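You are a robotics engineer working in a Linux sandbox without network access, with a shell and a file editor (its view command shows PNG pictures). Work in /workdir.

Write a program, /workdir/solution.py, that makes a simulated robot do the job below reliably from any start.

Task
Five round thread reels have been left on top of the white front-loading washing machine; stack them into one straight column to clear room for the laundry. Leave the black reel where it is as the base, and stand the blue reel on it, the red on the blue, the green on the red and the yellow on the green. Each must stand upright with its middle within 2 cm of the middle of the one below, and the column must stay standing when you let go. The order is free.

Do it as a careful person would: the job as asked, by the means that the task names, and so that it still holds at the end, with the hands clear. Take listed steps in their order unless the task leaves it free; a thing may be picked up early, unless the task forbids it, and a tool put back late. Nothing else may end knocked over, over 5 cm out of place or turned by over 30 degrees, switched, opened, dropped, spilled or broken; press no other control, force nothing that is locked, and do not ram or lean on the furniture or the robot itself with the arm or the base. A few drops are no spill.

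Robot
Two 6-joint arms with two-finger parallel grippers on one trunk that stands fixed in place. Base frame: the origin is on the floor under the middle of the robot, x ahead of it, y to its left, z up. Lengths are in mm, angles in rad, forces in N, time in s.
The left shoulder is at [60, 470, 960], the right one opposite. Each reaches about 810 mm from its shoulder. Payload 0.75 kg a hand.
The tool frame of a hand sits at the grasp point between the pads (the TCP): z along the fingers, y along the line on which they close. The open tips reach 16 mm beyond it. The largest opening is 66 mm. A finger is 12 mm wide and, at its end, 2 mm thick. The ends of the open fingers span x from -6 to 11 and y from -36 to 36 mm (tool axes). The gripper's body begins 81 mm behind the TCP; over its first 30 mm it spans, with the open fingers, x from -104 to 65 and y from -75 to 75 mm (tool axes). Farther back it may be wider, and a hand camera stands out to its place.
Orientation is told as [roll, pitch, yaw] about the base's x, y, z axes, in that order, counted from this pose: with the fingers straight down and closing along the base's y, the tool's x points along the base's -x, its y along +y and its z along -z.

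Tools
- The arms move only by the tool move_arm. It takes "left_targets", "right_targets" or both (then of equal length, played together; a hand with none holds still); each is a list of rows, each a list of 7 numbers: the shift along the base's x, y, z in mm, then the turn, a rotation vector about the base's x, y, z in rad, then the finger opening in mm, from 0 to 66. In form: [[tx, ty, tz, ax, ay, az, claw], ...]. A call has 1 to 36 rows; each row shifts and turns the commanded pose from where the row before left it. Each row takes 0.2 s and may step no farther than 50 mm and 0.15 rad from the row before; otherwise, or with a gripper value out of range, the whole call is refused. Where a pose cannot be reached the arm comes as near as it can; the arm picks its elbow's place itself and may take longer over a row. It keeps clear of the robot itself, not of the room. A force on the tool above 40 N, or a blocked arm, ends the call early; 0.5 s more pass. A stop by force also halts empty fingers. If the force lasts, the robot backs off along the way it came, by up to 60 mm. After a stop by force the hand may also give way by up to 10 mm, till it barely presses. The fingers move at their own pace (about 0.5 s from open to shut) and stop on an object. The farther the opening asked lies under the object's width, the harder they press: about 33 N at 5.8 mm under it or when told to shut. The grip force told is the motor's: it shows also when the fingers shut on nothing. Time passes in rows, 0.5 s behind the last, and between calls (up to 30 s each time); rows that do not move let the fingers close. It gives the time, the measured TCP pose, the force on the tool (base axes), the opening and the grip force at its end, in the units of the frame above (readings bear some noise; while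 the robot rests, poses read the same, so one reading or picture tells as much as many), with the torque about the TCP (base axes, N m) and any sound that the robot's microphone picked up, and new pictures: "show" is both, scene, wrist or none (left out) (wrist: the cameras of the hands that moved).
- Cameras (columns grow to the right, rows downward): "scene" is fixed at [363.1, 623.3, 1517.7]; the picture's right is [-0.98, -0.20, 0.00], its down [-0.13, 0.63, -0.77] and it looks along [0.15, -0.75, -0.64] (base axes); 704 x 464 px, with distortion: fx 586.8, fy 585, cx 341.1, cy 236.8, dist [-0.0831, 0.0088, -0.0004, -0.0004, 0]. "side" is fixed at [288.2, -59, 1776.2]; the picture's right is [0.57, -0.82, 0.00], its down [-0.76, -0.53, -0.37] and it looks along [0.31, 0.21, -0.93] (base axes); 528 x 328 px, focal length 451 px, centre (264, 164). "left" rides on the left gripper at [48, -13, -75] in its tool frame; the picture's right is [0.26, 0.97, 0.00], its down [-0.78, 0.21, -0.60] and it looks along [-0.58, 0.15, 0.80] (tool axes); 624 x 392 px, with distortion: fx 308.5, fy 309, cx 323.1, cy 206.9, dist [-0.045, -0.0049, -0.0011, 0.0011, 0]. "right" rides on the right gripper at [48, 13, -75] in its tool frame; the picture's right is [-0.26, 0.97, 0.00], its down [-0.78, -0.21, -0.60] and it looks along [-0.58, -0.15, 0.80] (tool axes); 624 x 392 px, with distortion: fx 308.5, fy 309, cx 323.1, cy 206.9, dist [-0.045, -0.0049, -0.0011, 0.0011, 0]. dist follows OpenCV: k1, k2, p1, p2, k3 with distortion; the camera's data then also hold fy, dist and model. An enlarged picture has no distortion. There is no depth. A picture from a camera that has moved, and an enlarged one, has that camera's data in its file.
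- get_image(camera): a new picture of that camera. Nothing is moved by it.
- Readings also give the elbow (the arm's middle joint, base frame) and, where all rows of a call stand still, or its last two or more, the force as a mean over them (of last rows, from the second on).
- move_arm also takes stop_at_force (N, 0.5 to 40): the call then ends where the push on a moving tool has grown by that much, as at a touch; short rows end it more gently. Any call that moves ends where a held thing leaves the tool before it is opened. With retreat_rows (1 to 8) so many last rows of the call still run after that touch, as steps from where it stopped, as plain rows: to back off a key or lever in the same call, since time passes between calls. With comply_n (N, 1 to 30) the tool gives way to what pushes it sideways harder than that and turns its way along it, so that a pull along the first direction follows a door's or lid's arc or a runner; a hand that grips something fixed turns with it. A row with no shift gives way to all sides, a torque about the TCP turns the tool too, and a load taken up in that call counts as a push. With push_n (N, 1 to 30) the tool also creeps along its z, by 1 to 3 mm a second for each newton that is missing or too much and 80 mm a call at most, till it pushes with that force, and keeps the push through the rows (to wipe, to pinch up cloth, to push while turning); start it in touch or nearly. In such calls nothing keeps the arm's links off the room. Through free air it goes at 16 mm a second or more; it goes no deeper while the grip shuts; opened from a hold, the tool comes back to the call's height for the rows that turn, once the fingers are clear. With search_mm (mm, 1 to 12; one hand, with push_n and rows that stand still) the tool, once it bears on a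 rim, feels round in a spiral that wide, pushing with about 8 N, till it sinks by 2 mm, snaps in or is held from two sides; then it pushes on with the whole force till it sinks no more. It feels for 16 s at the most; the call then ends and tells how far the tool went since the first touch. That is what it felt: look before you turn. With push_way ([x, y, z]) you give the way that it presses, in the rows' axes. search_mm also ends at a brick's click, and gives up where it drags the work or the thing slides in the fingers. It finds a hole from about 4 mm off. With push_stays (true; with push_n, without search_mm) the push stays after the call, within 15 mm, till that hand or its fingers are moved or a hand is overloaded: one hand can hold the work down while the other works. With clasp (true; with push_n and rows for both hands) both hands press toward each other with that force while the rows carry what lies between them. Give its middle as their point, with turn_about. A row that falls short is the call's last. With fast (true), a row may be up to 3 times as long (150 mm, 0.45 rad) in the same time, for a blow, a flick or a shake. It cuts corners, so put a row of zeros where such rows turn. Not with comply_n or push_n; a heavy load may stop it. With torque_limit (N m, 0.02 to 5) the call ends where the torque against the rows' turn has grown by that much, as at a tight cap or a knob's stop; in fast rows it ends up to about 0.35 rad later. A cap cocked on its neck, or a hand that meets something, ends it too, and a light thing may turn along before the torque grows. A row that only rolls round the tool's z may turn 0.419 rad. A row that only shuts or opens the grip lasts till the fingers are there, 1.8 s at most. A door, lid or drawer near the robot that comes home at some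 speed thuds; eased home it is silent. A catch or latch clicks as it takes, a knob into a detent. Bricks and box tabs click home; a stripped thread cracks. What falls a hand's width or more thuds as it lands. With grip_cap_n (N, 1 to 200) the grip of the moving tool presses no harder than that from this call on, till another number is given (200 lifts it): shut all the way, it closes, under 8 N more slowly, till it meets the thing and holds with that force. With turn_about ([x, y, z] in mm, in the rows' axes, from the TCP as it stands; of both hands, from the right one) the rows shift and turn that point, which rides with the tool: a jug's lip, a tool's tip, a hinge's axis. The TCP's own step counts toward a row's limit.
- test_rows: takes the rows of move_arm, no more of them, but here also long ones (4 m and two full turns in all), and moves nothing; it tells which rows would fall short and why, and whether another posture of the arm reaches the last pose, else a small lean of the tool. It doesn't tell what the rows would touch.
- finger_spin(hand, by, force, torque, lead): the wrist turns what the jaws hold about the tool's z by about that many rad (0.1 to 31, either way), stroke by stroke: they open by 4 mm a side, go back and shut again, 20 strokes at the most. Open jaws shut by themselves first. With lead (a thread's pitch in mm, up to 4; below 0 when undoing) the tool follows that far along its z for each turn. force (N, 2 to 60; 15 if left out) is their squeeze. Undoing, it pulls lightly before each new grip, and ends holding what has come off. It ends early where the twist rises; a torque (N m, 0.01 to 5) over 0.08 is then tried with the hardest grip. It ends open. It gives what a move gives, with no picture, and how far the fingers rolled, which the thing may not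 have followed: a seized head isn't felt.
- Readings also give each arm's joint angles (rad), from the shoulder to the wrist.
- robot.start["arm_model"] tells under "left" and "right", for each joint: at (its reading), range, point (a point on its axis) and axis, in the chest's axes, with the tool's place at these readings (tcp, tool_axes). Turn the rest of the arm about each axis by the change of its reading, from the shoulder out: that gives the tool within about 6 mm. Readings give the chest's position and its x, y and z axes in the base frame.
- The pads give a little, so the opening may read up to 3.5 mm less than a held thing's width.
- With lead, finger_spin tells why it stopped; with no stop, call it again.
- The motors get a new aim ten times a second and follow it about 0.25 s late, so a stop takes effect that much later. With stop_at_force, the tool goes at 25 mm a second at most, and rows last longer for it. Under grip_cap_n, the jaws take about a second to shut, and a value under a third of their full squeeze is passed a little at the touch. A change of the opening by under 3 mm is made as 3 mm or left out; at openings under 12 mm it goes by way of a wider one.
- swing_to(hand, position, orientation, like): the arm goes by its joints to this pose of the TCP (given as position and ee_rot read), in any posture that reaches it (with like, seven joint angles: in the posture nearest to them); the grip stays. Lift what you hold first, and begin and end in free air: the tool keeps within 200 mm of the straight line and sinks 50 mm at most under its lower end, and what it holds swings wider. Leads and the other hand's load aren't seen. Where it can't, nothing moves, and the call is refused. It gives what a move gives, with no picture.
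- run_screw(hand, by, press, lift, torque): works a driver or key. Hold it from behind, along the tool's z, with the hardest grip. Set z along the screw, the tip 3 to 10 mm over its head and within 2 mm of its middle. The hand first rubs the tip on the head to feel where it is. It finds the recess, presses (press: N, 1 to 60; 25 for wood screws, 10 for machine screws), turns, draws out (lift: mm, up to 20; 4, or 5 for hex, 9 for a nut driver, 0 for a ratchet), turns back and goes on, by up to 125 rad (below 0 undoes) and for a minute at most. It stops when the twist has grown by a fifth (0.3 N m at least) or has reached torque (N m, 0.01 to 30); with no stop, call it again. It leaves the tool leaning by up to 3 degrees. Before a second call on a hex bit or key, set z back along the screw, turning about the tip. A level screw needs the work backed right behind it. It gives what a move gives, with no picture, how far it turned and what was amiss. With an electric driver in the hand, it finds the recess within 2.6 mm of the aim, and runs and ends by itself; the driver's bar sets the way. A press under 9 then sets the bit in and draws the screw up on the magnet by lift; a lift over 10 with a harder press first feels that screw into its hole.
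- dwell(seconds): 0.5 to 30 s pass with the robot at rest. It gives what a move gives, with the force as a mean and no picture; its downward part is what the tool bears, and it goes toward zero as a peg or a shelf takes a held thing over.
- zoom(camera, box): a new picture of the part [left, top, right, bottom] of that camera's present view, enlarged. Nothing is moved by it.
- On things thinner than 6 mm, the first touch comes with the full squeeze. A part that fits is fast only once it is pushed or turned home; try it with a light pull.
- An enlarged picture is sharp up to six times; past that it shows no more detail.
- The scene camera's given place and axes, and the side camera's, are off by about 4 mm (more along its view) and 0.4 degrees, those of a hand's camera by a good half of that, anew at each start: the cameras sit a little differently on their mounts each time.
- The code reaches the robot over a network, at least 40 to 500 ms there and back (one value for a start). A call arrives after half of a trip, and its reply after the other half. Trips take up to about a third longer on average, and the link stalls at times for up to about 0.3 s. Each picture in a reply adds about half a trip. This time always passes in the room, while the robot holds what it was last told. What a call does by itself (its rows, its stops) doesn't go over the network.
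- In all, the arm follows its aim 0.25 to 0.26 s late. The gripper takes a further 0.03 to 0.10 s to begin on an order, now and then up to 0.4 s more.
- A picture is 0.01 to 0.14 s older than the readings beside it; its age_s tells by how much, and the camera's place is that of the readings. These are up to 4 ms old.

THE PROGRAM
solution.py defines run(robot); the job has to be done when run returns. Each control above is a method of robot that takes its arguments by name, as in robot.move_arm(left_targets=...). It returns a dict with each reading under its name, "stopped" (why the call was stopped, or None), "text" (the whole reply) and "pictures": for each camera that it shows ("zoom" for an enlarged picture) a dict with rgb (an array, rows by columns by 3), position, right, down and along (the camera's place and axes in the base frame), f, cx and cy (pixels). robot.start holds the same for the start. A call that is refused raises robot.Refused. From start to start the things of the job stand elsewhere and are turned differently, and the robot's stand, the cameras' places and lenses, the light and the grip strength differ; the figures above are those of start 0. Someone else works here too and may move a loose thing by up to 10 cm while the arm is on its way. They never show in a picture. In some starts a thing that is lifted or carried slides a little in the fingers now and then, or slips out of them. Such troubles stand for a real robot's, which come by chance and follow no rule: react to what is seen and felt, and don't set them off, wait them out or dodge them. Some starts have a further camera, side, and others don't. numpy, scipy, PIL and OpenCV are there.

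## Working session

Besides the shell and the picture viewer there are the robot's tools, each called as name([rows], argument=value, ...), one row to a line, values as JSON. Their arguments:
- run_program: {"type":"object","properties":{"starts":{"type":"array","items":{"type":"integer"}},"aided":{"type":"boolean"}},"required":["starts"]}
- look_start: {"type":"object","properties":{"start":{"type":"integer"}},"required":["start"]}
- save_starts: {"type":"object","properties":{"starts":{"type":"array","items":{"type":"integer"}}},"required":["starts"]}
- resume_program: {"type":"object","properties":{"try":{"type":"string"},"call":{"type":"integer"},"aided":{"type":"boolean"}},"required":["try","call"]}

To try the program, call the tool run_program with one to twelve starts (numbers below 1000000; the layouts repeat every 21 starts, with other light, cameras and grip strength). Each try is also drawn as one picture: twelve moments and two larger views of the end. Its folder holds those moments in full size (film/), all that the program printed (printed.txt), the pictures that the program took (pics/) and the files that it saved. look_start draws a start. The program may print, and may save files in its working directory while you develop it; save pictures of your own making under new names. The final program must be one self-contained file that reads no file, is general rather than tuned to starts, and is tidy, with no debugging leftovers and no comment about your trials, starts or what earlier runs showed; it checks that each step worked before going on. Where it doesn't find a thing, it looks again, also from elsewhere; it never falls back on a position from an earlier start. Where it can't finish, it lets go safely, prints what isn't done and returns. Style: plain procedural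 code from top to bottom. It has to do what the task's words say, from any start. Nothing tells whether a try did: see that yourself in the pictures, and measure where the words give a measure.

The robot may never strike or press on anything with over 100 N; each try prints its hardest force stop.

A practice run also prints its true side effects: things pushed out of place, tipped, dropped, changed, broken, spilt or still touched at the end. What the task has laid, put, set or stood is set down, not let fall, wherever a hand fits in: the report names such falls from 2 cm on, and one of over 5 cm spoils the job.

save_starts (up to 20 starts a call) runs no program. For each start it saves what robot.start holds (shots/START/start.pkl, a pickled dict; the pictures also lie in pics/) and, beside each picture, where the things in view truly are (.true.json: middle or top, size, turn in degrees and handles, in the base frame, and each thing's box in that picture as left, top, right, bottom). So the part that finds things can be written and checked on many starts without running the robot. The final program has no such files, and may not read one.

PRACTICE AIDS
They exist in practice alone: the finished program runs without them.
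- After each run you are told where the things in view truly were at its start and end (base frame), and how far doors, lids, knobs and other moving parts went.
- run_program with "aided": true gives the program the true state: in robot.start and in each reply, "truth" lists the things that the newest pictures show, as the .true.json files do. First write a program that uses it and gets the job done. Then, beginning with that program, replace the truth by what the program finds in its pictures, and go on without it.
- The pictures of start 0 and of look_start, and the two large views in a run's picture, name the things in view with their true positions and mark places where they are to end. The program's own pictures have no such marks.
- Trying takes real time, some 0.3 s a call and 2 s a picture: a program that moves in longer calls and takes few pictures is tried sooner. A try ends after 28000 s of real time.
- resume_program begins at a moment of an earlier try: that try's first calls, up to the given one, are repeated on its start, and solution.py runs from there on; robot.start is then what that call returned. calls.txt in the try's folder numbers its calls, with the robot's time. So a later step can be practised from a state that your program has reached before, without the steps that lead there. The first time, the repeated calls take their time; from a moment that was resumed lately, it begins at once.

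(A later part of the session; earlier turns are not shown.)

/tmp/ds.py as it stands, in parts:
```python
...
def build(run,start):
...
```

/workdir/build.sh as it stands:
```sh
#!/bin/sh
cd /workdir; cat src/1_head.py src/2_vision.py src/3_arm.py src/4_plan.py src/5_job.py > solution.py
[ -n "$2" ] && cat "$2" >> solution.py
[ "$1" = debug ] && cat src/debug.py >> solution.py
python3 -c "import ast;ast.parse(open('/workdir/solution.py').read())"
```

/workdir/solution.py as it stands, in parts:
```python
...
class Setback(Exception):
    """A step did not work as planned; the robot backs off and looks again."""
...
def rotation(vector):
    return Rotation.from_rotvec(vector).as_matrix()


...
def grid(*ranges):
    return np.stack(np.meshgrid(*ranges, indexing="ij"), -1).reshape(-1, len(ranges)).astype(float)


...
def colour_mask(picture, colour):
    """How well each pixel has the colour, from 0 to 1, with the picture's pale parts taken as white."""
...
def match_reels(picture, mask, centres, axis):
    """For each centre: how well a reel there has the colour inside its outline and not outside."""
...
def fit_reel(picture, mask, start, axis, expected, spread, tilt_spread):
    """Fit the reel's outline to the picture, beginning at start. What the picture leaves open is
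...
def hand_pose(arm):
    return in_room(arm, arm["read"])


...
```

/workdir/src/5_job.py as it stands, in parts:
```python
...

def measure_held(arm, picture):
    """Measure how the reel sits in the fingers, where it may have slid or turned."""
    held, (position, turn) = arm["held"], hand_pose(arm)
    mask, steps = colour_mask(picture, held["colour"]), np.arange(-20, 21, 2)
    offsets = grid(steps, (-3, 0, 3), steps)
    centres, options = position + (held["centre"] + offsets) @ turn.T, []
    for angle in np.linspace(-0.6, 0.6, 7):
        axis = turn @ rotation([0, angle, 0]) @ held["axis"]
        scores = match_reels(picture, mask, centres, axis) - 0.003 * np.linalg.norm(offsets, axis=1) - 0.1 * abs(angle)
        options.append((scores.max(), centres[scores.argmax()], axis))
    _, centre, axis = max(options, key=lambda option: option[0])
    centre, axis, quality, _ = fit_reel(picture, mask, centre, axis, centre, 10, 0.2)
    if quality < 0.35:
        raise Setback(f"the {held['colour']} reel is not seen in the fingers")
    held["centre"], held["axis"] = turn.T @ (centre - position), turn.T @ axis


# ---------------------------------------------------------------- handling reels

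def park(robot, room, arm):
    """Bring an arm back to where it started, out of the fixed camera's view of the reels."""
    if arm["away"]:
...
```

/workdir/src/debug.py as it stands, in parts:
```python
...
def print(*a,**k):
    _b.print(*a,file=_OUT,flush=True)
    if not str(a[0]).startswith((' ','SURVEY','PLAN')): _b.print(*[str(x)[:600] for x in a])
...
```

```bash
cd /workdir && cat > /tmp/t.py <<'E'
import re,sys,numpy as np
np.set_printoptions(suppress=True,precision=1,linewidth=200)
def vec(s): return np.array([float(x) for x in s.split()])
for d in sys.argv[1:]:
    L=np.load(d+'/log.npy'); rows={'l':[],'r':[]}
    for l in open(d+'/log.txt'):
        m=re.match(r'      move (\w).* t ([\d.]+)',l)
        if m: a=m[1]; q=L[np.argmin(abs(L[:,1]-float(m[2])))][9:15]
        m=re.match(r'   reg (\w+) (\d+) True #\d+ q([\d.]+) v([\d.]+) dshift \[(.*?)\] shift \[(.*?)\] tilt \[(.*?)\]',l)
        if m:
            s,t=vec(m[6]),vec(m[7]); w=np.array([np.cos(q[0]),np.sin(q[0]),0]); left=np.cross([0,0,1],w)
            rows[a].append((m[1],int(m[2]),q,s@w,s@left,s[2],t@left,t@w))
    for a in rows:
        print(d,a)
        R=rows[a]
        for i,r in enumerate(R):
            if i+1<len(R) and R[i+1][1]==r[1] or r[1] in (45,40,8): continue
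            print('  %-6s %2d q %s  rad %5.1f side %5.1f z %5.1f  pitch %5.1f roll %5.1f'%(r[0],r[1],' '.join('%5.2f'%x for x in r[2]),*r[3:]))
E
python3 /tmp/t.py runs/011_start1 runs/011_start5 runs/011_start10
```

```text
runs/011_start1 l
  blue   14 q -0.20  1.29  1.75 -0.80  0.70  1.32  rad   4.2 side  18.7 z   4.5  pitch   1.3 roll  -1.4
  blue   12 q -0.29  1.10  1.69 -1.00  0.54  1.49  rad   0.2 side  14.4 z   2.8  pitch   1.4 roll  -1.7
  blue    6 q -0.35  0.91  1.56 -1.10  0.48  1.56  rad  -1.4 side  10.4 z   2.1  pitch   1.5 roll  -1.6
  black  14 q -0.89  1.00  1.31  0.43  0.56 -0.50  rad -12.9 side   3.2 z   9.0  pitch  -2.9 roll  -2.8
  black  12 q -0.78  0.75  1.00  0.27  0.59 -0.28  rad  -9.4 side   3.2 z   8.3  pitch  -2.9 roll  -2.6
  black   7 q -0.67  0.57  0.74  0.11  0.64 -0.05  rad  -3.7 side   5.1 z   8.0  pitch  -2.4 roll  -3.1
  red    14 q -0.91  0.78  0.97  0.33  0.76 -0.44  rad  -9.9 side   8.3 z   8.6  pitch  -3.4 roll  -2.4
  red    12 q -0.89  0.59  0.87  0.46  0.54 -0.54  rad  -6.3 side   3.7 z   7.8  pitch  -3.1 roll  -3.2
  red     6 q -0.86  0.33  0.50  0.39  0.62 -0.44  rad  -3.2 side   3.2 z   7.5  pitch  -2.7 roll  -3.3
  blue   14 q -0.88  1.02  1.18  0.32  0.69 -0.38  rad -17.0 side   3.3 z   6.9  pitch  -4.4 roll  -2.2
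  blue   12 q -0.78  0.77  0.88  0.23  0.69 -0.23  rad  -8.6 side   5.0 z   8.2  pitch  -2.8 roll  -3.0
  blue    7 q -0.67  0.61  0.67  0.10  0.70 -0.05  rad  -3.1 side   5.2 z   7.7  pitch  -2.3 roll  -3.0
  green  14 q -0.62  0.98  1.29  0.58  0.77 -0.86  rad  -6.6 side   5.1 z   8.1  pitch  -4.2 roll  -2.1
  green  12 q -0.61  0.82  1.41  1.45  0.49 -1.70  rad  -3.7 side  -2.8 z   2.5  pitch  -4.2 roll  -2.5
  green   6 q -0.54  0.63  1.20  1.48  0.45 -1.67  rad   0.0 side  -1.2 z   3.4  pitch  -3.2 roll  -3.9
  red    14 q -0.87  0.99  0.94  0.23  0.89 -0.29  rad -24.8 side  -1.5 z   3.1  pitch  -6.1 roll  -0.1
  red    12 q -0.77  0.80  0.80  0.17  0.70 -0.20  rad -15.3 side   0.1 z   7.2  pitch  -6.0 roll  -0.7
  red     7 q -0.66  0.63  0.54  0.07  0.79 -0.03  rad  -6.9 side   5.4 z   9.2  pitch  -5.5 roll  -3.0
  yellow 14 q -0.90  0.79  0.97  0.30  0.77 -0.41  rad  -6.6 side   7.0 z   8.3  pitch  -3.9 roll  -2.0
  yellow 12 q -0.89  0.65  1.10  1.04  0.30 -1.13  rad  -2.9 side  -2.4 z   4.6  pitch  -3.8 roll  -3.1
  yellow  6 q -0.86  0.42  0.79  0.90  0.32 -0.92  rad   0.2 side  -1.3 z   6.5  pitch  -2.6 roll  -4.5
  green  14 q -0.87  0.90  0.59  0.20  1.19 -0.21  rad -32.7 side  -4.6 z   2.9  pitch  -7.4 roll   1.0
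  green  12 q -0.77  0.79  0.64  0.17  0.80 -0.16  rad -18.3 side  -1.9 z   7.3  pitch  -6.7 roll  -0.2
  green  14 q -0.77  0.95  0.64 -0.02  1.19  0.05  rad -37.9 side   3.5 z   1.8  pitch  -8.1 roll  -0.1
  green  12 q -0.70  0.88  0.84 -0.15  0.61  0.19  rad -32.1 side  -1.2 z   7.5  pitch  -7.4 roll  -1.1
runs/011_start1 r
  yellow 14 q  0.63  0.82  1.02 -0.02  0.62  0.01  rad   9.1 side  -0.9 z  -1.6  pitch   1.1 roll   0.7
  yellow 12 q  0.62  0.65  1.04 -0.05  0.21  0.03  rad  12.9 side  -0.9 z  -2.4  pitch   1.0 roll   0.7
  yellow  6 q  0.62  0.39  0.67 -0.03  0.30  0.02  rad  13.4 side  -0.2 z  -2.2  pitch   1.7 roll   0.7
runs/011_start5 l
  green  14 q -0.71  0.94  1.24  0.03  0.56 -0.02  rad   9.3 side   1.7 z   3.0  pitch  -1.7 roll  -0.4
  green  12 q -0.71  0.71  1.05  0.02  0.49 -0.02  rad   9.4 side   1.8 z   3.2  pitch  -1.4 roll  -0.5
  green   6 q -0.71  0.47  0.76  0.02  0.52 -0.02  rad   8.6 side   1.7 z   3.2  pitch  -1.4 roll  -0.5
runs/011_start5 r
  blue   14 q  0.72  1.02  1.37  0.57  0.66 -0.87  rad   3.0 side  -7.2 z  -2.2  pitch  -0.4 roll   0.2
  blue   12 q  0.77  0.82  1.22  0.64  0.55 -0.91  rad   3.1 side  -6.0 z  -2.6  pitch  -0.5 roll   0.2
  blue    6 q  0.81  0.61  1.02  0.62  0.53 -0.87  rad   3.1 side  -5.2 z  -2.6  pitch  -0.4 roll   0.1
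  black  14 q  0.54  1.40  1.82  0.79  0.65 -1.18  rad   0.3 side  -6.3 z  -2.7  pitch  -0.8 roll   0.3
  black  12 q  0.56  1.11  1.57  0.80  0.60 -1.18  rad   2.4 side  -4.7 z  -2.9  pitch  -0.7 roll   0.2
  black   7 q  0.53  0.85  1.24  0.76  0.68 -1.14  rad   4.0 side  -3.8 z  -4.1  pitch  -0.5 roll   0.1
  red    14 q  1.01  1.35  1.82 -0.82  0.79  1.40  rad   2.3 side  -2.8 z  -1.9  pitch  -0.8 roll   0.1
  red    12 q  0.91  1.16  1.78 -1.03  0.63  1.56  rad   3.9 side  -3.5 z  -2.7  pitch  -0.5 roll   0.5
  red     6 q  0.82  0.98  1.69 -1.17  0.53  1.66  rad   4.5 side  -3.2 z  -3.5  pitch  -0.5 roll   0.5
  blue   14 q  0.93  1.37  1.59 -0.30  0.63  0.45  rad  -3.7 side  -0.9 z  -3.9  pitch  -2.1 roll  -1.0
  blue   12 q  0.80  1.14  1.41 -0.16  0.57  0.24  rad   0.7 side  -3.1 z  -1.7  pitch  -1.3 roll  -0.3
  blue    7 q  0.67  0.99  1.28 -0.01  0.51  0.02  rad   2.8 side  -4.3 z  -2.6  pitch  -1.1 roll   0.1
  green  14 q  0.81  1.06  1.42  0.33  0.53 -0.48  rad   5.3 side  -7.3 z  -1.8  pitch  -0.6 roll   0.3
  green  12 q  0.84  0.84  1.26  0.39  0.42 -0.52  rad   5.8 side  -6.2 z  -2.3  pitch  -0.6 roll   0.4
  green   6 q  0.85  0.63  1.05  0.37  0.42 -0.50  rad   6.5 side  -5.5 z  -2.5  pitch  -0.6 roll   0.2
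  red    14 q  0.95  1.39  1.43 -0.27  0.82  0.39  rad  -3.1 side  -1.3 z  -3.8  pitch  -1.7 roll  -1.0
  red    12 q  0.80  1.18  1.28 -0.14  0.72  0.21  rad   1.7 side  -4.8 z  -2.0  pitch  -0.8 roll  -0.1
  red     7 q  0.68  1.03  1.15 -0.02  0.68  0.02  rad   3.6 side  -4.4 z  -2.5  pitch  -0.7 roll  -0.1
  yellow 14 q  0.20  1.12  1.51  0.73  0.79 -1.22  rad   2.8 side  -6.1 z  -3.9  pitch  -0.9 roll   0.5
  yellow 12 q  0.28  0.94  1.41  0.84  0.66 -1.28  rad   3.9 side  -3.9 z  -4.1  pitch  -0.6 roll   0.4
  yellow  6 q  0.34  0.76  1.29  0.90  0.59 -1.32  rad   4.6 side  -2.7 z  -4.0  pitch  -0.4 roll  -0.0
  green  14 q  0.95  1.37  1.22 -0.23  1.00  0.33  rad  -3.8 side  -3.0 z  -4.5  pitch  -2.1 roll  -0.8
  green  12 q  0.81  1.17  1.07 -0.12  0.95  0.17  rad  -1.0 side  -4.3 z  -3.4  pitch  -2.4 roll  -0.9
  green   7 q  0.67  0.97  0.83 -0.00  1.01  0.01  rad   0.6 side  -6.0 z  -1.8  pitch  -2.1 roll  -0.3
runs/011_start10 l
  blue   14 q -0.22  1.22  1.67 -0.74  0.76  1.29  rad   4.4 side   2.2 z  22.7  pitch  -2.2 roll  -2.3
  blue   12 q -0.31  1.04  1.59 -0.87  0.63  1.37  rad   5.2 side   2.1 z  22.3  pitch  -2.0 roll  -1.9
  blue    6 q -0.38  0.86  1.48 -0.96  0.53  1.43  rad   5.1 side   1.4 z  21.2  pitch  -1.7 roll  -1.4
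  black  14 q -0.93  1.09  1.45  0.75  0.62 -0.99  rad  -1.1 side  -8.3 z  17.3  pitch  -1.2 roll  -1.2
  black  12 q -0.77  0.90  1.28  0.65  0.52 -0.81  rad   1.0 side  -2.9 z  18.8  pitch  -1.3 roll  -1.7
  black   7 q -0.65  0.79  1.17  0.53  0.46 -0.63  rad   3.7 side  -0.2 z  18.5  pitch  -0.9 roll  -2.1
  red    14 q -0.89  0.76  0.93  0.05  0.70 -0.02  rad   1.4 side  -2.3 z  22.0  pitch  -2.1 roll  -2.1
  red    12 q -0.88  0.59  0.94  0.09  0.30 -0.06  rad   2.8 side   1.6 z  22.4  pitch  -1.7 roll  -1.7
  red     6 q -0.88  0.29  0.49  0.04  0.45 -0.02  rad   4.4 side   0.5 z  23.1  pitch  -1.9 roll  -1.2
  blue   14 q -0.99  1.02  1.23  0.81  0.85 -1.14  rad   1.2 side  -6.3 z  13.4  pitch  -1.1 roll  -0.9
  blue   12 q -0.84  0.91  1.20  0.94  0.64 -1.21  rad   0.7 side  -1.3 z  16.3  pitch  -0.8 roll  -1.5
  blue    7 q -0.70  0.86  1.18  0.92  0.52 -1.12  rad   2.0 side   1.0 z  16.8  pitch  -0.5 roll  -2.0
  green  14 q -0.19  0.81  1.01 -0.64  1.05  1.22  rad   1.4 side   1.5 z  23.8  pitch  -2.3 roll  -3.0
  green  12 q -0.26  0.64  0.90 -0.69  0.95  1.22  rad   3.1 side  -0.0 z  23.6  pitch  -2.1 roll  -2.5
  green   6 q -0.32  0.47  0.75 -0.71  0.89  1.20  rad   3.5 side  -1.2 z  23.4  pitch  -2.2 roll  -2.3
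  red    14 q -0.82  1.26  1.30  0.29  0.80 -0.37  rad  -1.2 side  -8.3 z  17.1  pitch  -2.6 roll  -0.7
  red    12 q -0.70  1.04  1.10  0.17  0.74 -0.19  rad   0.7 side  -3.7 z  19.6  pitch  -3.1 roll  -0.8
  red     7 q -0.58  0.85  0.86  0.04  0.82 -0.02  rad   2.0 side  -1.6 z  21.5  pitch  -2.8 roll  -1.7
  yellow 14 q -0.95  0.94  1.23  0.57  0.72 -0.84  rad  -6.9 side  -8.6 z  17.3  pitch  -1.8 roll  -1.6
  yellow 12 q -0.91  0.75  1.17  0.84  0.52 -1.08  rad  -5.3 side  -4.7 z  17.0  pitch  -1.2 roll  -1.6
  yellow  6 q -0.87  0.55  0.95  0.81  0.51 -1.02  rad  -3.2 side  -2.6 z  17.8  pitch  -1.2 roll  -1.7
  green  14 q -0.82  1.29  1.23  0.28  0.83 -0.33  rad  -2.4 side  -9.4 z  16.8  pitch  -2.8 roll  -0.3
  green  12 q -0.70  1.08  1.07  0.18  0.73 -0.19  rad  -0.9 side  -3.5 z  21.1  pitch  -2.6 roll  -0.9
  green   7 q -0.59  0.92  0.87  0.07  0.73 -0.02  rad  -1.1 side  -0.1 z  23.4  pitch  -2.6 roll  -2.3
runs/011_start10 r
  yellow 14 q  0.63  0.97  1.26 -0.16  0.53  0.14  rad  -7.2 side -18.6 z   5.7  pitch   1.0 roll   3.1
  yellow 12 q  0.63  0.73  1.06 -0.18  0.46  0.16  rad  -2.5 side -19.7 z   5.4  pitch   1.3 roll   3.0
  yellow  6 q  0.62  0.54  0.85 -0.18  0.44  0.16  rad   0.7 side -20.0 z   4.9  pitch   2.4 roll   3.1
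```

```bash
cd /workdir/runs/011_start20 && python3 -c "
import cv2,glob,numpy as np
fs=sorted(glob.glob('pics/*_right.png'))[-4:]
print(fs)
ims=[cv2.imread(f) for f in fs]
cv2.imwrite('/tmp/m.png',np.vstack([np.hstack(ims[:2]),np.hstack(ims[2:])]))
"; tail -8 log.txt | cut -c1-200; grep -h '   held' ../011_*/log.txt | awk '{print $3}' | sort | uniq -c | head -20
```

```text
['pics/334_right.png', 'pics/339_right.png', 'pics/342_right.png', 'pics/344_right.png']
  File "solution.py", line 1148, in <lambda>
    globals()[name]=lambda *a,**k: f(old,*a,**k)
                                   ~^^^^^^^^^^^^
  File "solution.py", line 1194, in _
    if 'tries' in held: print('   place way: rate %.1f swing %.0f'%(r[0],np.degrees(np.arctan2(r[1][1],r[1][0])-bearing(arm,target))))
                                                                                               ~~~~^^^
TypeError: 'NoneType' object is not subscriptable

      1 q0.43
      1 q0.48
      1 q0.58
      1 q0.60
      2 q0.61
      1 q0.62
      2 q0.64
      4 q0.65
      5 q0.66
      3 q0.67
      5 q0.68
      1 q0.69
      5 q0.70
      4 q0.71
      9 q0.72
     11 q0.73
      8 q0.74
     19 q0.75
     13 q0.76
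     11 q0.77
```

View /tmp/m.png

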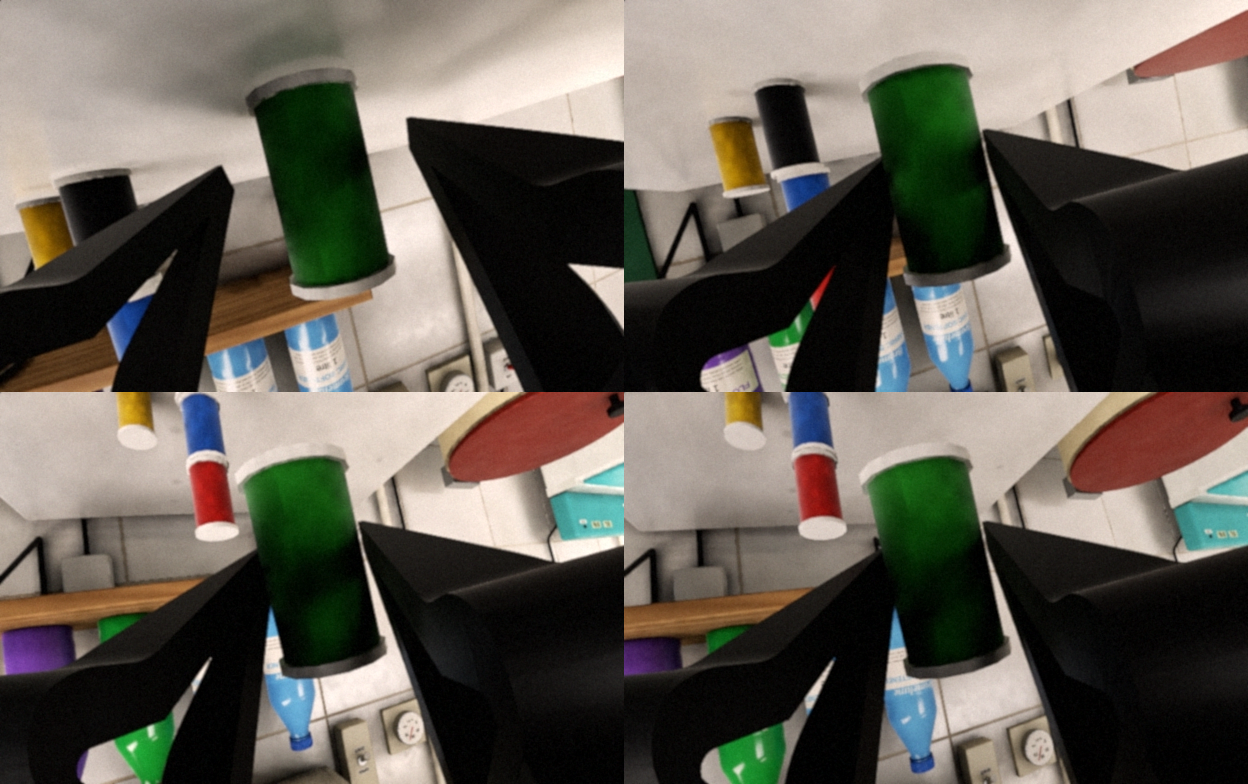

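```bash
cd /workdir && cat /tmp/ds.py /tmp/ev2.py; cat runs/011_start20/pics/344_right.json
```

```text
import re,glob,json,pickle,sys,os,numpy as np,cv2
sys.path.insert(0,'/workdir'); import solution as S
from scipy.spatial.transform import Rotation as Ro
def nums(s): return np.array([float(x) for x in re.findall(r'-?\d+\.?\d*',s)])
def build(run,start):
    st=pickle.load(open(f'/workdir/shots/{start}/start.pkl','rb')); mount={}
    for n in ('left','right'):
        a=S.new_arm(st,n); p,R=a['read']; c=st['pictures'][n]
        mount[n]=(R.T@(c['position']-p),R.T@np.column_stack([c['right'],c['down'],c['along']]))
    files=sorted(f for f in glob.glob(run+'/pics/*.png') if re.search(r'_(left|right)\.png',f) and '/000_' not in f)
    groups=[]; prev=None; reels={}; colour=None
    for l in open(run+'/log.txt'):
        if l.startswith('SURVEY'): reels=eval(l[l.index('{'):l.index('}')+1])
        if l.startswith('PLAN'): colour=l.split()[1]
        if l.startswith('   held'):
            groups.append({'held':(colour,nums(l[l.index('['):])[:5]),'qh':float(re.search(r'q(\d\.\d+)',l)[1])}); prev='held'; continue
        if l.startswith('   reg'):
            w=l.split(); v=nums(l[l.index('dshift'):])
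            g={'reg':(w[1],int(w[2]),np.array(reels[w[1]][:3]),v[3:6]-v[:3],v[6:9]),'qr':float(w[5][1:])}
            if prev=='held': groups[-1].update(g)
            else: groups.append(g)
        prev=None
    print(run,len(files),len(groups))
    files=files[len(files)-len(groups):]
    for f,g in zip(files,groups):
        j=json.load(open(f[:-4]+'.json')); n=f[:-4].split('_')[-1]
        pic={k:np.array(j[k]) if isinstance(j[k],list) else j[k] for k in j}
        pic['rgb']=cv2.imread(f)[:,:,::-1].copy()
        R=np.column_stack([pic['right'],pic['down'],pic['along']])@mount[n][1].T; R=Ro.from_matrix(R).as_matrix()
        g.update(file=f,pic=pic,read=(pic['position']-R@mount[n][0],R),name=n,start=start)
    return groups
if __name__=='__main__':
    D=[]
    for s in (0,1,14,20): D+=build(f'/workdir/runs/008_start{s}',s)
    pickle.dump(D,open('/tmp/ds.pkl','wb'))
    print(D[0]['pic'].keys())
    for i,g in enumerate(D):
        if g.get('qr',1)<0.45 or g.get('qh',1)<0.5: print(i,g['start'],g['file'][-13:],g.get('qh'),g.get('qr'),end=' | ')
import sys,pickle,importlib.util,numpy as np,cv2
from multiprocessing import Pool
from scipy.spatial.transform import Rotation as Ro
np.set_printoptions(suppress=True,precision=1,linewidth=220)
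path=sys.argv[1]; out=sys.argv[2]
sp=importlib.util.spec_from_file_location('S',path); S=importlib.util.module_from_spec(sp); sp.loader.exec_module(S)
D=pickle.load(open(sys.argv[3] if len(sys.argv)>3 else '/tmp/ds.pkl','rb'))
cv2.setNumThreads(1)
LAST=[None]; of=S.fit_reel
def ff(*a): LAST[0]=of(*a); return LAST[0]
S.fit_reel=ff
def one(i,prev):
    g=D[i]; r={}
    if 'held' in g:
        p=next((D[k]['held'][1] for k in (i-1,) if 'held' in D[k] and D[k]['held'][0]==g['held'][0]),g['held'][1])
        if prev and 'held' in prev: p=prev['held']
        ax=S.unit(np.array([-np.cos(np.radians(p[3])),np.radians(p[4]),-np.sin(np.radians(p[3]))]))
        arm={'read':g['read'],'shift':np.zeros(3),'tilt':np.eye(3),'held':{'colour':g['held'][0],'centre':p[:3].copy(),'axis':ax},'name':g['name']}
        try: S.measure_held(arm,g['pic'])
        except S.Setback: pass
        h=arm['held']; r['held']=np.r_[h['centre'],np.degrees(np.arcsin(-h['axis'][2])),np.degrees(h['axis'][1]),LAST[0][2]]; r['hfit']=LAST[0]
    if 'reg' in g:
        c,reach,centre,sh,t=g['reg']
        if prev and 'reg' in prev and reach<40: sh,t=prev['reg'][:3],np.r_[prev['reg'][3:5],0]
        arm={'read':g['read'],'shift':sh.copy(),'tilt':S.rotation(np.radians(t)),'name':g['name']}
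        pic=dict(g['pic']); pic['position']=g['read'][0]+sh+arm['tilt']@(pic['position']-g['read'][0])
        for k in ('right','down','along'): pic[k]=arm['tilt']@pic[k]
        ok=S.register(arm,pic,c,(centre,S.UP),reach)
        r['reg']=np.r_[arm['shift'],np.degrees(Ro.from_matrix(arm['tilt']).as_rotvec())[:2],LAST[0][2],LAST[0][3],bool(ok)]; r['rfit']=(pic['position'],pic['right'],pic['down'],pic['along'],LAST[0])
    return r
def seq(idx):
    out=[];prev=None
    for i in idx: prev=one(i,prev); out.append(prev)
    return out
groups=[[0]]
for i in range(1,len(D)):
    same=D[i]['name']==D[i-1]['name'] and D[i].get('held',(0,))[0]==D[i-1].get('held',(0,))[0] and D[i]['start']==D[i-1]['start']
    if same: groups[-1].append(i)
    else: groups.append([i])
with Pool() as P: R=sum(P.map(seq,groups,1),[])
pickle.dump(R,open(out,'wb'))
H=np.array([r['held'] for r in R if 'held' in r]); G=np.array([r['reg'] for r in R if 'reg' in r])
d=np.array([R[i]['held']-R[i-1]['held'] for i in range(1,len(R)) if 'held' in R[i] and 'held' in R[i-1]])
print('held q pct',np.percentile(H[:,5],[0,5,25,50])*100,'diff p50',np.percentile(abs(d),50,0)[:5],'p80',np.percentile(abs(d),80,0)[:5],'p90',np.percentile(abs(d),90,0)[:5])
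print('reg q pct',np.percentile(G[:,5],[1,5,10,25,50])*100,'fails',(G[:,7]==0).sum())

for nm,cond in (('stack',lambda g:'held' in g),('pick',lambda g:'held' not in g)):
  d=np.array([np.linalg.norm(R[i]['reg'][:3]-R[i-1]['reg'][:3]) for i in range(1,min(335,len(R))) if 'reg' in R[i] and 'reg' in R[i-1] and D[i]['reg'][1]<=7 and cond(D[i])])
  q=np.array([R[i]['reg'][5] for i in range(min(335,len(R))) if 'reg' in R[i] and cond(D[i])])
  print(nm,'close dshift p50/80/90/98',np.percentile(d,[50,80,90,98]).round(2).tolist(),'q',np.percentile(q,[2,10,25,50]).round(2).tolist())
{"position": [426.1, -57.2, 1111.7], "right": [-0.4459, 0.888, 0.1127], "down": [0.1879, -0.0302, 0.9817], "along": [0.8752, 0.4588, -0.1534], "f": 308.5, "cx": 323.1, "cy": 206.9, "fy": 309.0, "dist": [-0.045, -0.0049, -0.0011, 0.0011, 0], "model": "radial", "age_s": 0.135}
```

```bash
cd /workdir && ./build.sh && cat > /tmp/ds2.py <<'E'
exec(open('/tmp/ds.py').read().split("if __name__")[0])
D=[]
for s in (1,14,20,5,7,10): D+=build(f'/workdir/runs/011_start{s}',s)
pickle.dump(D,open('/tmp/ds11.pkl','wb'))
for i,g in enumerate(D):
    if g.get('qr',1)<0.6 or g.get('qh',1)<0.62: print(i,g['start'],g['file'][-13:],g.get('qh'),g.get('qr'),end=' | ')
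E
python3 /tmp/ds2.py; echo; for s in 1 14 20 5 7 10; do echo == $s; grep '   held\|PLAN' runs/011_start$s/log.txt | awk '/PLAN/{printf "\n%s p%s:",$2,$5;next}{for(i=1;i<=NF;i++) if($i=="pitch") printf " %s",$(i+1)}'; echo; done; cat /tmp/show.py
```

```text
/workdir/runs/011_start1 59 59
/workdir/runs/011_start14 68 68
/workdir/runs/011_start20 65 65
/workdir/runs/011_start5 62 62
/workdir/runs/011_start7 53 53
/workdir/runs/011_start10 59 59
21 1 /127_left.png 0.6 0.82 | 33 1 /189_left.png 0.48 0.8 | 35 1 /198_left.png 0.58 0.9 | 57 1 /321_left.png 0.61 0.9 | 120 14 335_right.png 0.68 0.0 | 121 14 337_right.png 0.68 0.55 | 150 20 143_right.png 0.61 0.86 | 191 20 344_right.png 0.43 0.91 | 
== 1

blue p45: 43.5 44.2 44.3 44.0 44.4 44.2 44.4
red p40: 40.3 42.1 40.8 40.5 40.5 40.5
green p30: 28.9 30.4 33.3 30.0 29.0 35.0 29.9 29.9
yellow p35: 34.3 34.0 33.9
yellow p30: 29.3 30.6 29.2 29.9 30.4 31.9 32.0
== 14

blue p45: 45.1 44.5 44.6
blue p45: 44.7 44.5 44.7 44.9 44.9 44.9
red p55: 55.3 55.1 55.4 55.3 55.7 55.5 55.4
green p50: 50.6 49.1 50.5
green p45: 44.6 44.6 44.3 44.8 44.7 44.5 44.5 44.4
yellow p30: 28.9 32.6 32.0 31.2 31.5 31.3 31.7 31.1 32.4 32.7 32.5
== 20

blue p45: 42.9 47.1 47.0
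blue p35: 34.8 35.7 35.6 34.4 35.7 35.6 35.0 35.9 35.8
red p50: 49.6 49.6 49.2
red p30: 29.7 31.0 30.4 32.1 31.1 30.6 32.2 32.7 31.7 32.3 31.7
green p45: 45.0 43.6 44.5
green p30: 30.4 34.7 44.0
== 5

blue p45: 44.9 44.9 44.9 45.2 43.4 44.8 45.2 45.1
red p45: 43.9 44.2 44.3 43.2 44.3 44.3 43.3 44.1 44.5
green p45: 43.7 44.3 44.5
green p45: 44.8 44.6 44.4 44.7 44.6 44.7 44.8
yellow p45: 44.0 44.5 45.2 45.4 48.0 47.5 48.2 47.5 48.1 48.1
== 7

blue p40: 38.9 40.4 40.1 40.2 41.0 41.3 41.2
red p30: 30.4 30.3 30.3 29.4 29.5 29.4 29.5
green p30: 29.4 29.6 29.6 30.6 30.3 30.0 29.3 29.8 30.3
yellow p30: 30.7 31.4 30.5 30.6 30.1 29.3 28.2 29.6 29.5 30.2
== 10

blue p45: 41.2 42.9 42.6 42.5 43.1 43.0 42.7 42.7
red p35: 33.1 33.6 34.3 34.0 34.3 34.7 34.7
green p45: 41.3 43.1 43.0 44.3 42.7 42.8 42.8
yellow p45: 44.3 44.5 44.4
yellow p40: 36.6 37.8 36.9 36.6 37.5 37.4 38.0 37.8 37.8
import sys,pickle,numpy as np,cv2
sys.path.insert(0,'/workdir'); import solution as S
np.set_printoptions(suppress=True,precision=1,linewidth=220)
import os
D=pickle.load(open(os.environ.get('DS','/tmp/ds.pkl'),'rb')); R=pickle.load(open(sys.argv[1],'rb')); T=[]
def draw(im,pic,fit,colour):
    sh=S.outline(pic['position'],fit[0],fit[1],0.1); scale=pic['f']/max((fit[0]-pic['position'])@pic['along'],30)
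    e,n,f=S.find_edges(pic,S.colour_mask(pic,colour),sh,max(1.5*scale,3),scale)
    for p in S.project(pic,sh[0]): cv2.circle(im,tuple((p*2+.5).round().astype(int).tolist()),1,(255,0,255),-1)
    for p in e[f]: cv2.circle(im,tuple((p*2+.5).round().astype(int).tolist()),1,(0,255,255),-1)
for i in map(int,sys.argv[2:]):
    g,r=D[i],R[i]; im=cv2.resize(g['pic']['rgb'][:,:,::-1],None,fx=2,fy=2)
    if 'hfit' in r: draw(im,g['pic'],r['hfit'],g['held'][0])
    if 'rfit' in r:
        pic=dict(g['pic']); pic.update(zip(('position','right','down','along'),r['rfit'][:4])); draw(im,pic,r['rfit'][4],g['reg'][0])
    x=440 if g['name']=='left' else 390
    im=im[:640,x:x+400].copy(); cv2.putText(im,str(i),(3,630),0,0.8,(0,255,255),2); T.append(im)
T+=[T[0]*0]*(-len(T)%4)
cv2.imwrite('/tmp/m.png',np.vstack([np.hstack(T[i:i+4]) for i in range(0,len(T),4)]))
```

```bash
cd /workdir && cp solution.py /tmp/old.py && python3 - <<'E'
f='src/5_job.py'
s=open(f).read()
a,b=s.index('def measure_held'),s.index('# ---------------------------------------------------------------- handling')
s=s[:a]+'''def measure_held(arm, picture):
    """Measure how the reel sits in the fingers; where it no longer fits, seek where it has slid or turned to."""
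    held, (position, turn) = arm["held"], hand_pose(arm)
    mask, centre = colour_mask(picture, held["colour"]), position + turn @ held["centre"]
    fits = [fit_reel(picture, mask, centre, turn @ held["axis"], centre, 6, 0.04)]
    if fits[0][2] < 0.62:
        offsets, options = grid(np.arange(-20, 21, 2), (-3, 0, 3), np.arange(-20, 21, 2)), []
        centres = centre + offsets @ turn.T
        for angle in np.linspace(-0.6, 0.6, 9):
            axis = turn @ rotation([0, angle, 0]) @ held["axis"]
            scores = match_reels(picture, mask, centres, axis) - 0.003 * np.linalg.norm(offsets, axis=1)
            options.append((scores.max() - 0.1 * abs(angle), centres[scores.argmax()], axis))
        _, centre, axis = max(options, key=lambda option: option[0])
        fits.append(fit_reel(picture, mask, centre, axis, centre, 10, 0.2))
    centre, axis, quality, _ = fits[-1] if fits[-1][2] > fits[0][2] + 0.06 else fits[0]
    if quality < 0.35:
        raise Setback(f"the {held['colour']} reel is not seen in the fingers")
    held["centre"], held["axis"] = turn.T @ (centre - position), turn.T @ axis


'''+s[b:]
open(f,'w').write(s)
E
./build.sh; export OMP_NUM_THREADS=1 OPENBLAS_NUM_THREADS=1; for d in ds11 ds; do python3 /tmp/ev2.py /tmp/old.py /tmp/o_$d.pkl /tmp/$d.pkl | head -1;  python3 /tmp/ev2.py solution.py /tmp/n_$d.pkl /tmp/$d.pkl | head -1; done
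cat > /tmp/c.py <<'E'
import pickle,numpy as np
for d in ('ds11','ds'):
    D,O,N=[pickle.load(open(f'/tmp/{p}{d}.pkl','rb')) for p in ('','o_','n_')]
    seq=[]
    for i,g in enumerate(D+[{}]):
        if 'held' in g: seq.append(i)
        elif seq:
            o=np.array([O[k]['held'] for k in seq]);n=np.array([N[k]['held'] for k in seq])
            if abs(o-n)[:,3].max()>2 or np.ptp(n[:,3])>3:
                print(d,seq[0],D[seq[0]]['held'][0]); 
                for nm,x in (('old',o),('new',n)): print('  ',nm,' '.join('%.0f/%.0f,%.0f/q%.0f'%(r[3],r[0],r[2],r[5]*100) for r in x[:12]))
            seq=[]
E
python3 /tmp/c.py
```

```text
held q pct [47.9 64.6 72.9 77.1] diff p50 [0.1 0.  0.1 0.4 0.1] p80 [0.3 0.2 0.4 1.3 0.3] p90 [0.7 0.2 0.7 1.7 0.5]
held q pct [49.  66.7 74.  78.1] diff p50 [0.  0.  0.1 0.2 0.1] p80 [0.2 0.2 0.4 0.7 0.2] p90 [0.7 0.3 0.6 1.  0.4]
held q pct [56.2 61.5 71.9 78.1] diff p50 [0.  0.  0.1 0.3 0.1] p80 [0.2 0.1 0.2 0.8 0.2] p90 [0.4 0.2 0.5 1.4 0.4]
held q pct [58.3 62.5 72.9 78.1] diff p50 [0.  0.  0.1 0.2 0.1] p80 [0.1 0.1 0.2 0.5 0.2] p90 [0.3 0.1 0.5 1.  0.3]
ds11 28 green
   old 29/-0,-2/q75 30/0,-4/q62 34/-0,-4/q66 30/-0,-3/q67 29/0,-4/q65 35/-1,-4/q48 30/0,-4/q65 30/0,-4/q60
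   new 29/-0,-2/q77 30/0,-4/q62 31/0,-4/q62 30/-0,-3/q67 30/0,-4/q62 30/0,-4/q49 29/0,-4/q66 30/0,-4/q62
ds11 116 yellow
   old 29/2,-0/q79 32/2,-1/q77 32/2,-1/q74 31/2,-1/q76 29/2,-1/q74 32/2,-1/q81 32/2,-1/q78 32/2,-1/q83 32/2,-1/q81 33/2,-1/q79 33/2,-1/q76
   new 29/2,-0/q76 30/2,-1/q74 31/2,-1/q73 31/2,-1/q78 31/2,-1/q71 31/2,-1/q76 31/2,-1/q78 32/2,-1/q80 32/2,-1/q79 32/2,-1/q74 33/2,-1/q73
ds11 132 blue
   old 43/1,-1/q68 47/3,1/q89 47/3,1/q91
   new 43/1,-1/q68 47/3,1/q85 47/3,1/q91
ds11 244 yellow
   old 44/-0,-1/q80 44/-0,-1/q75 45/-1,-1/q83 45/-1,-1/q89 48/4,6/q75 47/5,5/q68 47/5,5/q69 47/5,5/q76 48/4,6/q74 48/4,6/q76
   new 44/-0,-1/q80 44/-0,-1/q76 45/-1,-1/q83 45/-1,-1/q85 48/4,6/q72 48/5,5/q71 47/5,5/q68 47/5,5/q72 47/5,5/q70 48/4,6/q76
ds11 337 green
   old 41/3,2/q83 43/3,2/q75 43/3,2/q74 43/3,2/q71 43/3,2/q77 43/3,2/q73 43/3,2/q77
   new 41/3,2/q83 43/3,2/q76 43/3,2/q73 44/3,2/q75 43/3,2/q76 43/3,2/q76 43/3,2/q79
ds 18 red
   old 32/0,-2/q74 40/4,-0/q84 40/4,-0/q81 40/4,-0/q81 40/4,-0/q79 40/4,-0/q81 40/4,-0/q82
   new 32/0,-2/q77 39/4,-0/q88 40/4,-0/q82 40/4,-0/q81 40/4,-0/q79 40/4,-0/q81 40/4,-0/q82
ds 82 red
   old 31/5,2/q65 33/5,1/q60 34/5,1/q56 31/4,2/q64 33/5,1/q65 34/5,1/q59 31/4,2/q57 32/4,2/q60
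   new 30/5,2/q68 32/5,1/q62 33/5,1/q58 32/4,2/q65 32/4,2/q67 32/5,1/q60 31/4,2/q60 31/4,2/q60
ds 95 green
   old 32/2,-0/q76 32/2,-1/q61 31/2,-0/q68 31/2,-0/q67 31/3,-1/q68 34/2,-1/q73 34/2,-1/q69 33/2,-1/q69 33/2,-0/q69 33/2,-0/q67 35/2,-1/q67 35/3,-1/q72
   new 32/2,-0/q75 33/2,-0/q60 33/2,-0/q70 32/2,-0/q69 32/3,-1/q71 33/2,-1/q72 33/2,-1/q70 33/2,-1/q69 33/2,-1/q74 34/2,-1/q66 34/3,-1/q65 34/3,-1/q73
ds 128 yellow
   old 31/-1,-1/q67 35/-2,-1/q61 35/-1,-2/q59 36/-1,-2/q70 36/-1,-2/q57 32/-0,-3/q75 32/-0,-3/q71
   new 32/-1,-1/q66 32/-1,-1/q64 32/-1,-1/q60 34/-1,-2/q62 36/-1,-2/q60 34/-0,-3/q76 33/-0,-3/q70
ds 140 yellow
   old 28/7,2/q58 24/7,2/q60 23/7,1/q60 24/7,2/q72 24/7,2/q71 24/7,1/q73 25/7,2/q67 24/7,2/q72
   new 27/7,2/q58 25/7,2/q59 23/7,2/q64 24/7,2/q72 24/7,2/q73 24/7,1/q73 25/7,2/q68 24/7,2/q73
ds 161 blue
   old 45/-2,-0/q83 45/-2,-0/q89 45/-2,-0/q88 45/-2,-0/q85 45/-2,-0/q88 45/-3,-0/q86 45/-2,-0/q89 45/-2,-0/q84 45/-2,-0/q85 45/-2,-0/q86 45/-2,-0/q89 45/-2,-0/q89
   new 45/-2,-0/q84 45/-2,-0/q88 45/-2,-0/q88 45/-2,-0/q84 45/-2,-0/q88 45/-2,-0/q85 45/-2,-0/q89 45/-2,-0/q84 45/-2,-0/q85 45/-2,-0/q85 45/-2,-0/q89 45/-2,-0/q86
ds 335 green
   old 33/1,0/q67 32/8,6/q72 32/8,6/q80 31/8,6/q78 31/8,6/q84
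   new 34/1,-0/q72 32/8,6/q73 32/8,6/q77 32/8,6/q82 31/8,6/q83
ds 362 green
   old 23/11,4/q78 23/11,4/q73 23/11,4/q79 23/11,4/q76 22/11,4/q69 24/11,4/q76 23/11,4/q78 26/11,5/q72 26/11,5/q68 24/11,5/q71 24/11,5/q75 26/11,5/q80
   new 23/11,4/q77 24/11,4/q75 23/11,4/q78 23/11,4/q76 23/11,4/q72 23/11,4/q78 24/11,4/q80 24/11,5/q73 26/11,5/q71 25/11,5/q74 25/11,5/q80 26/11,5/q79
```

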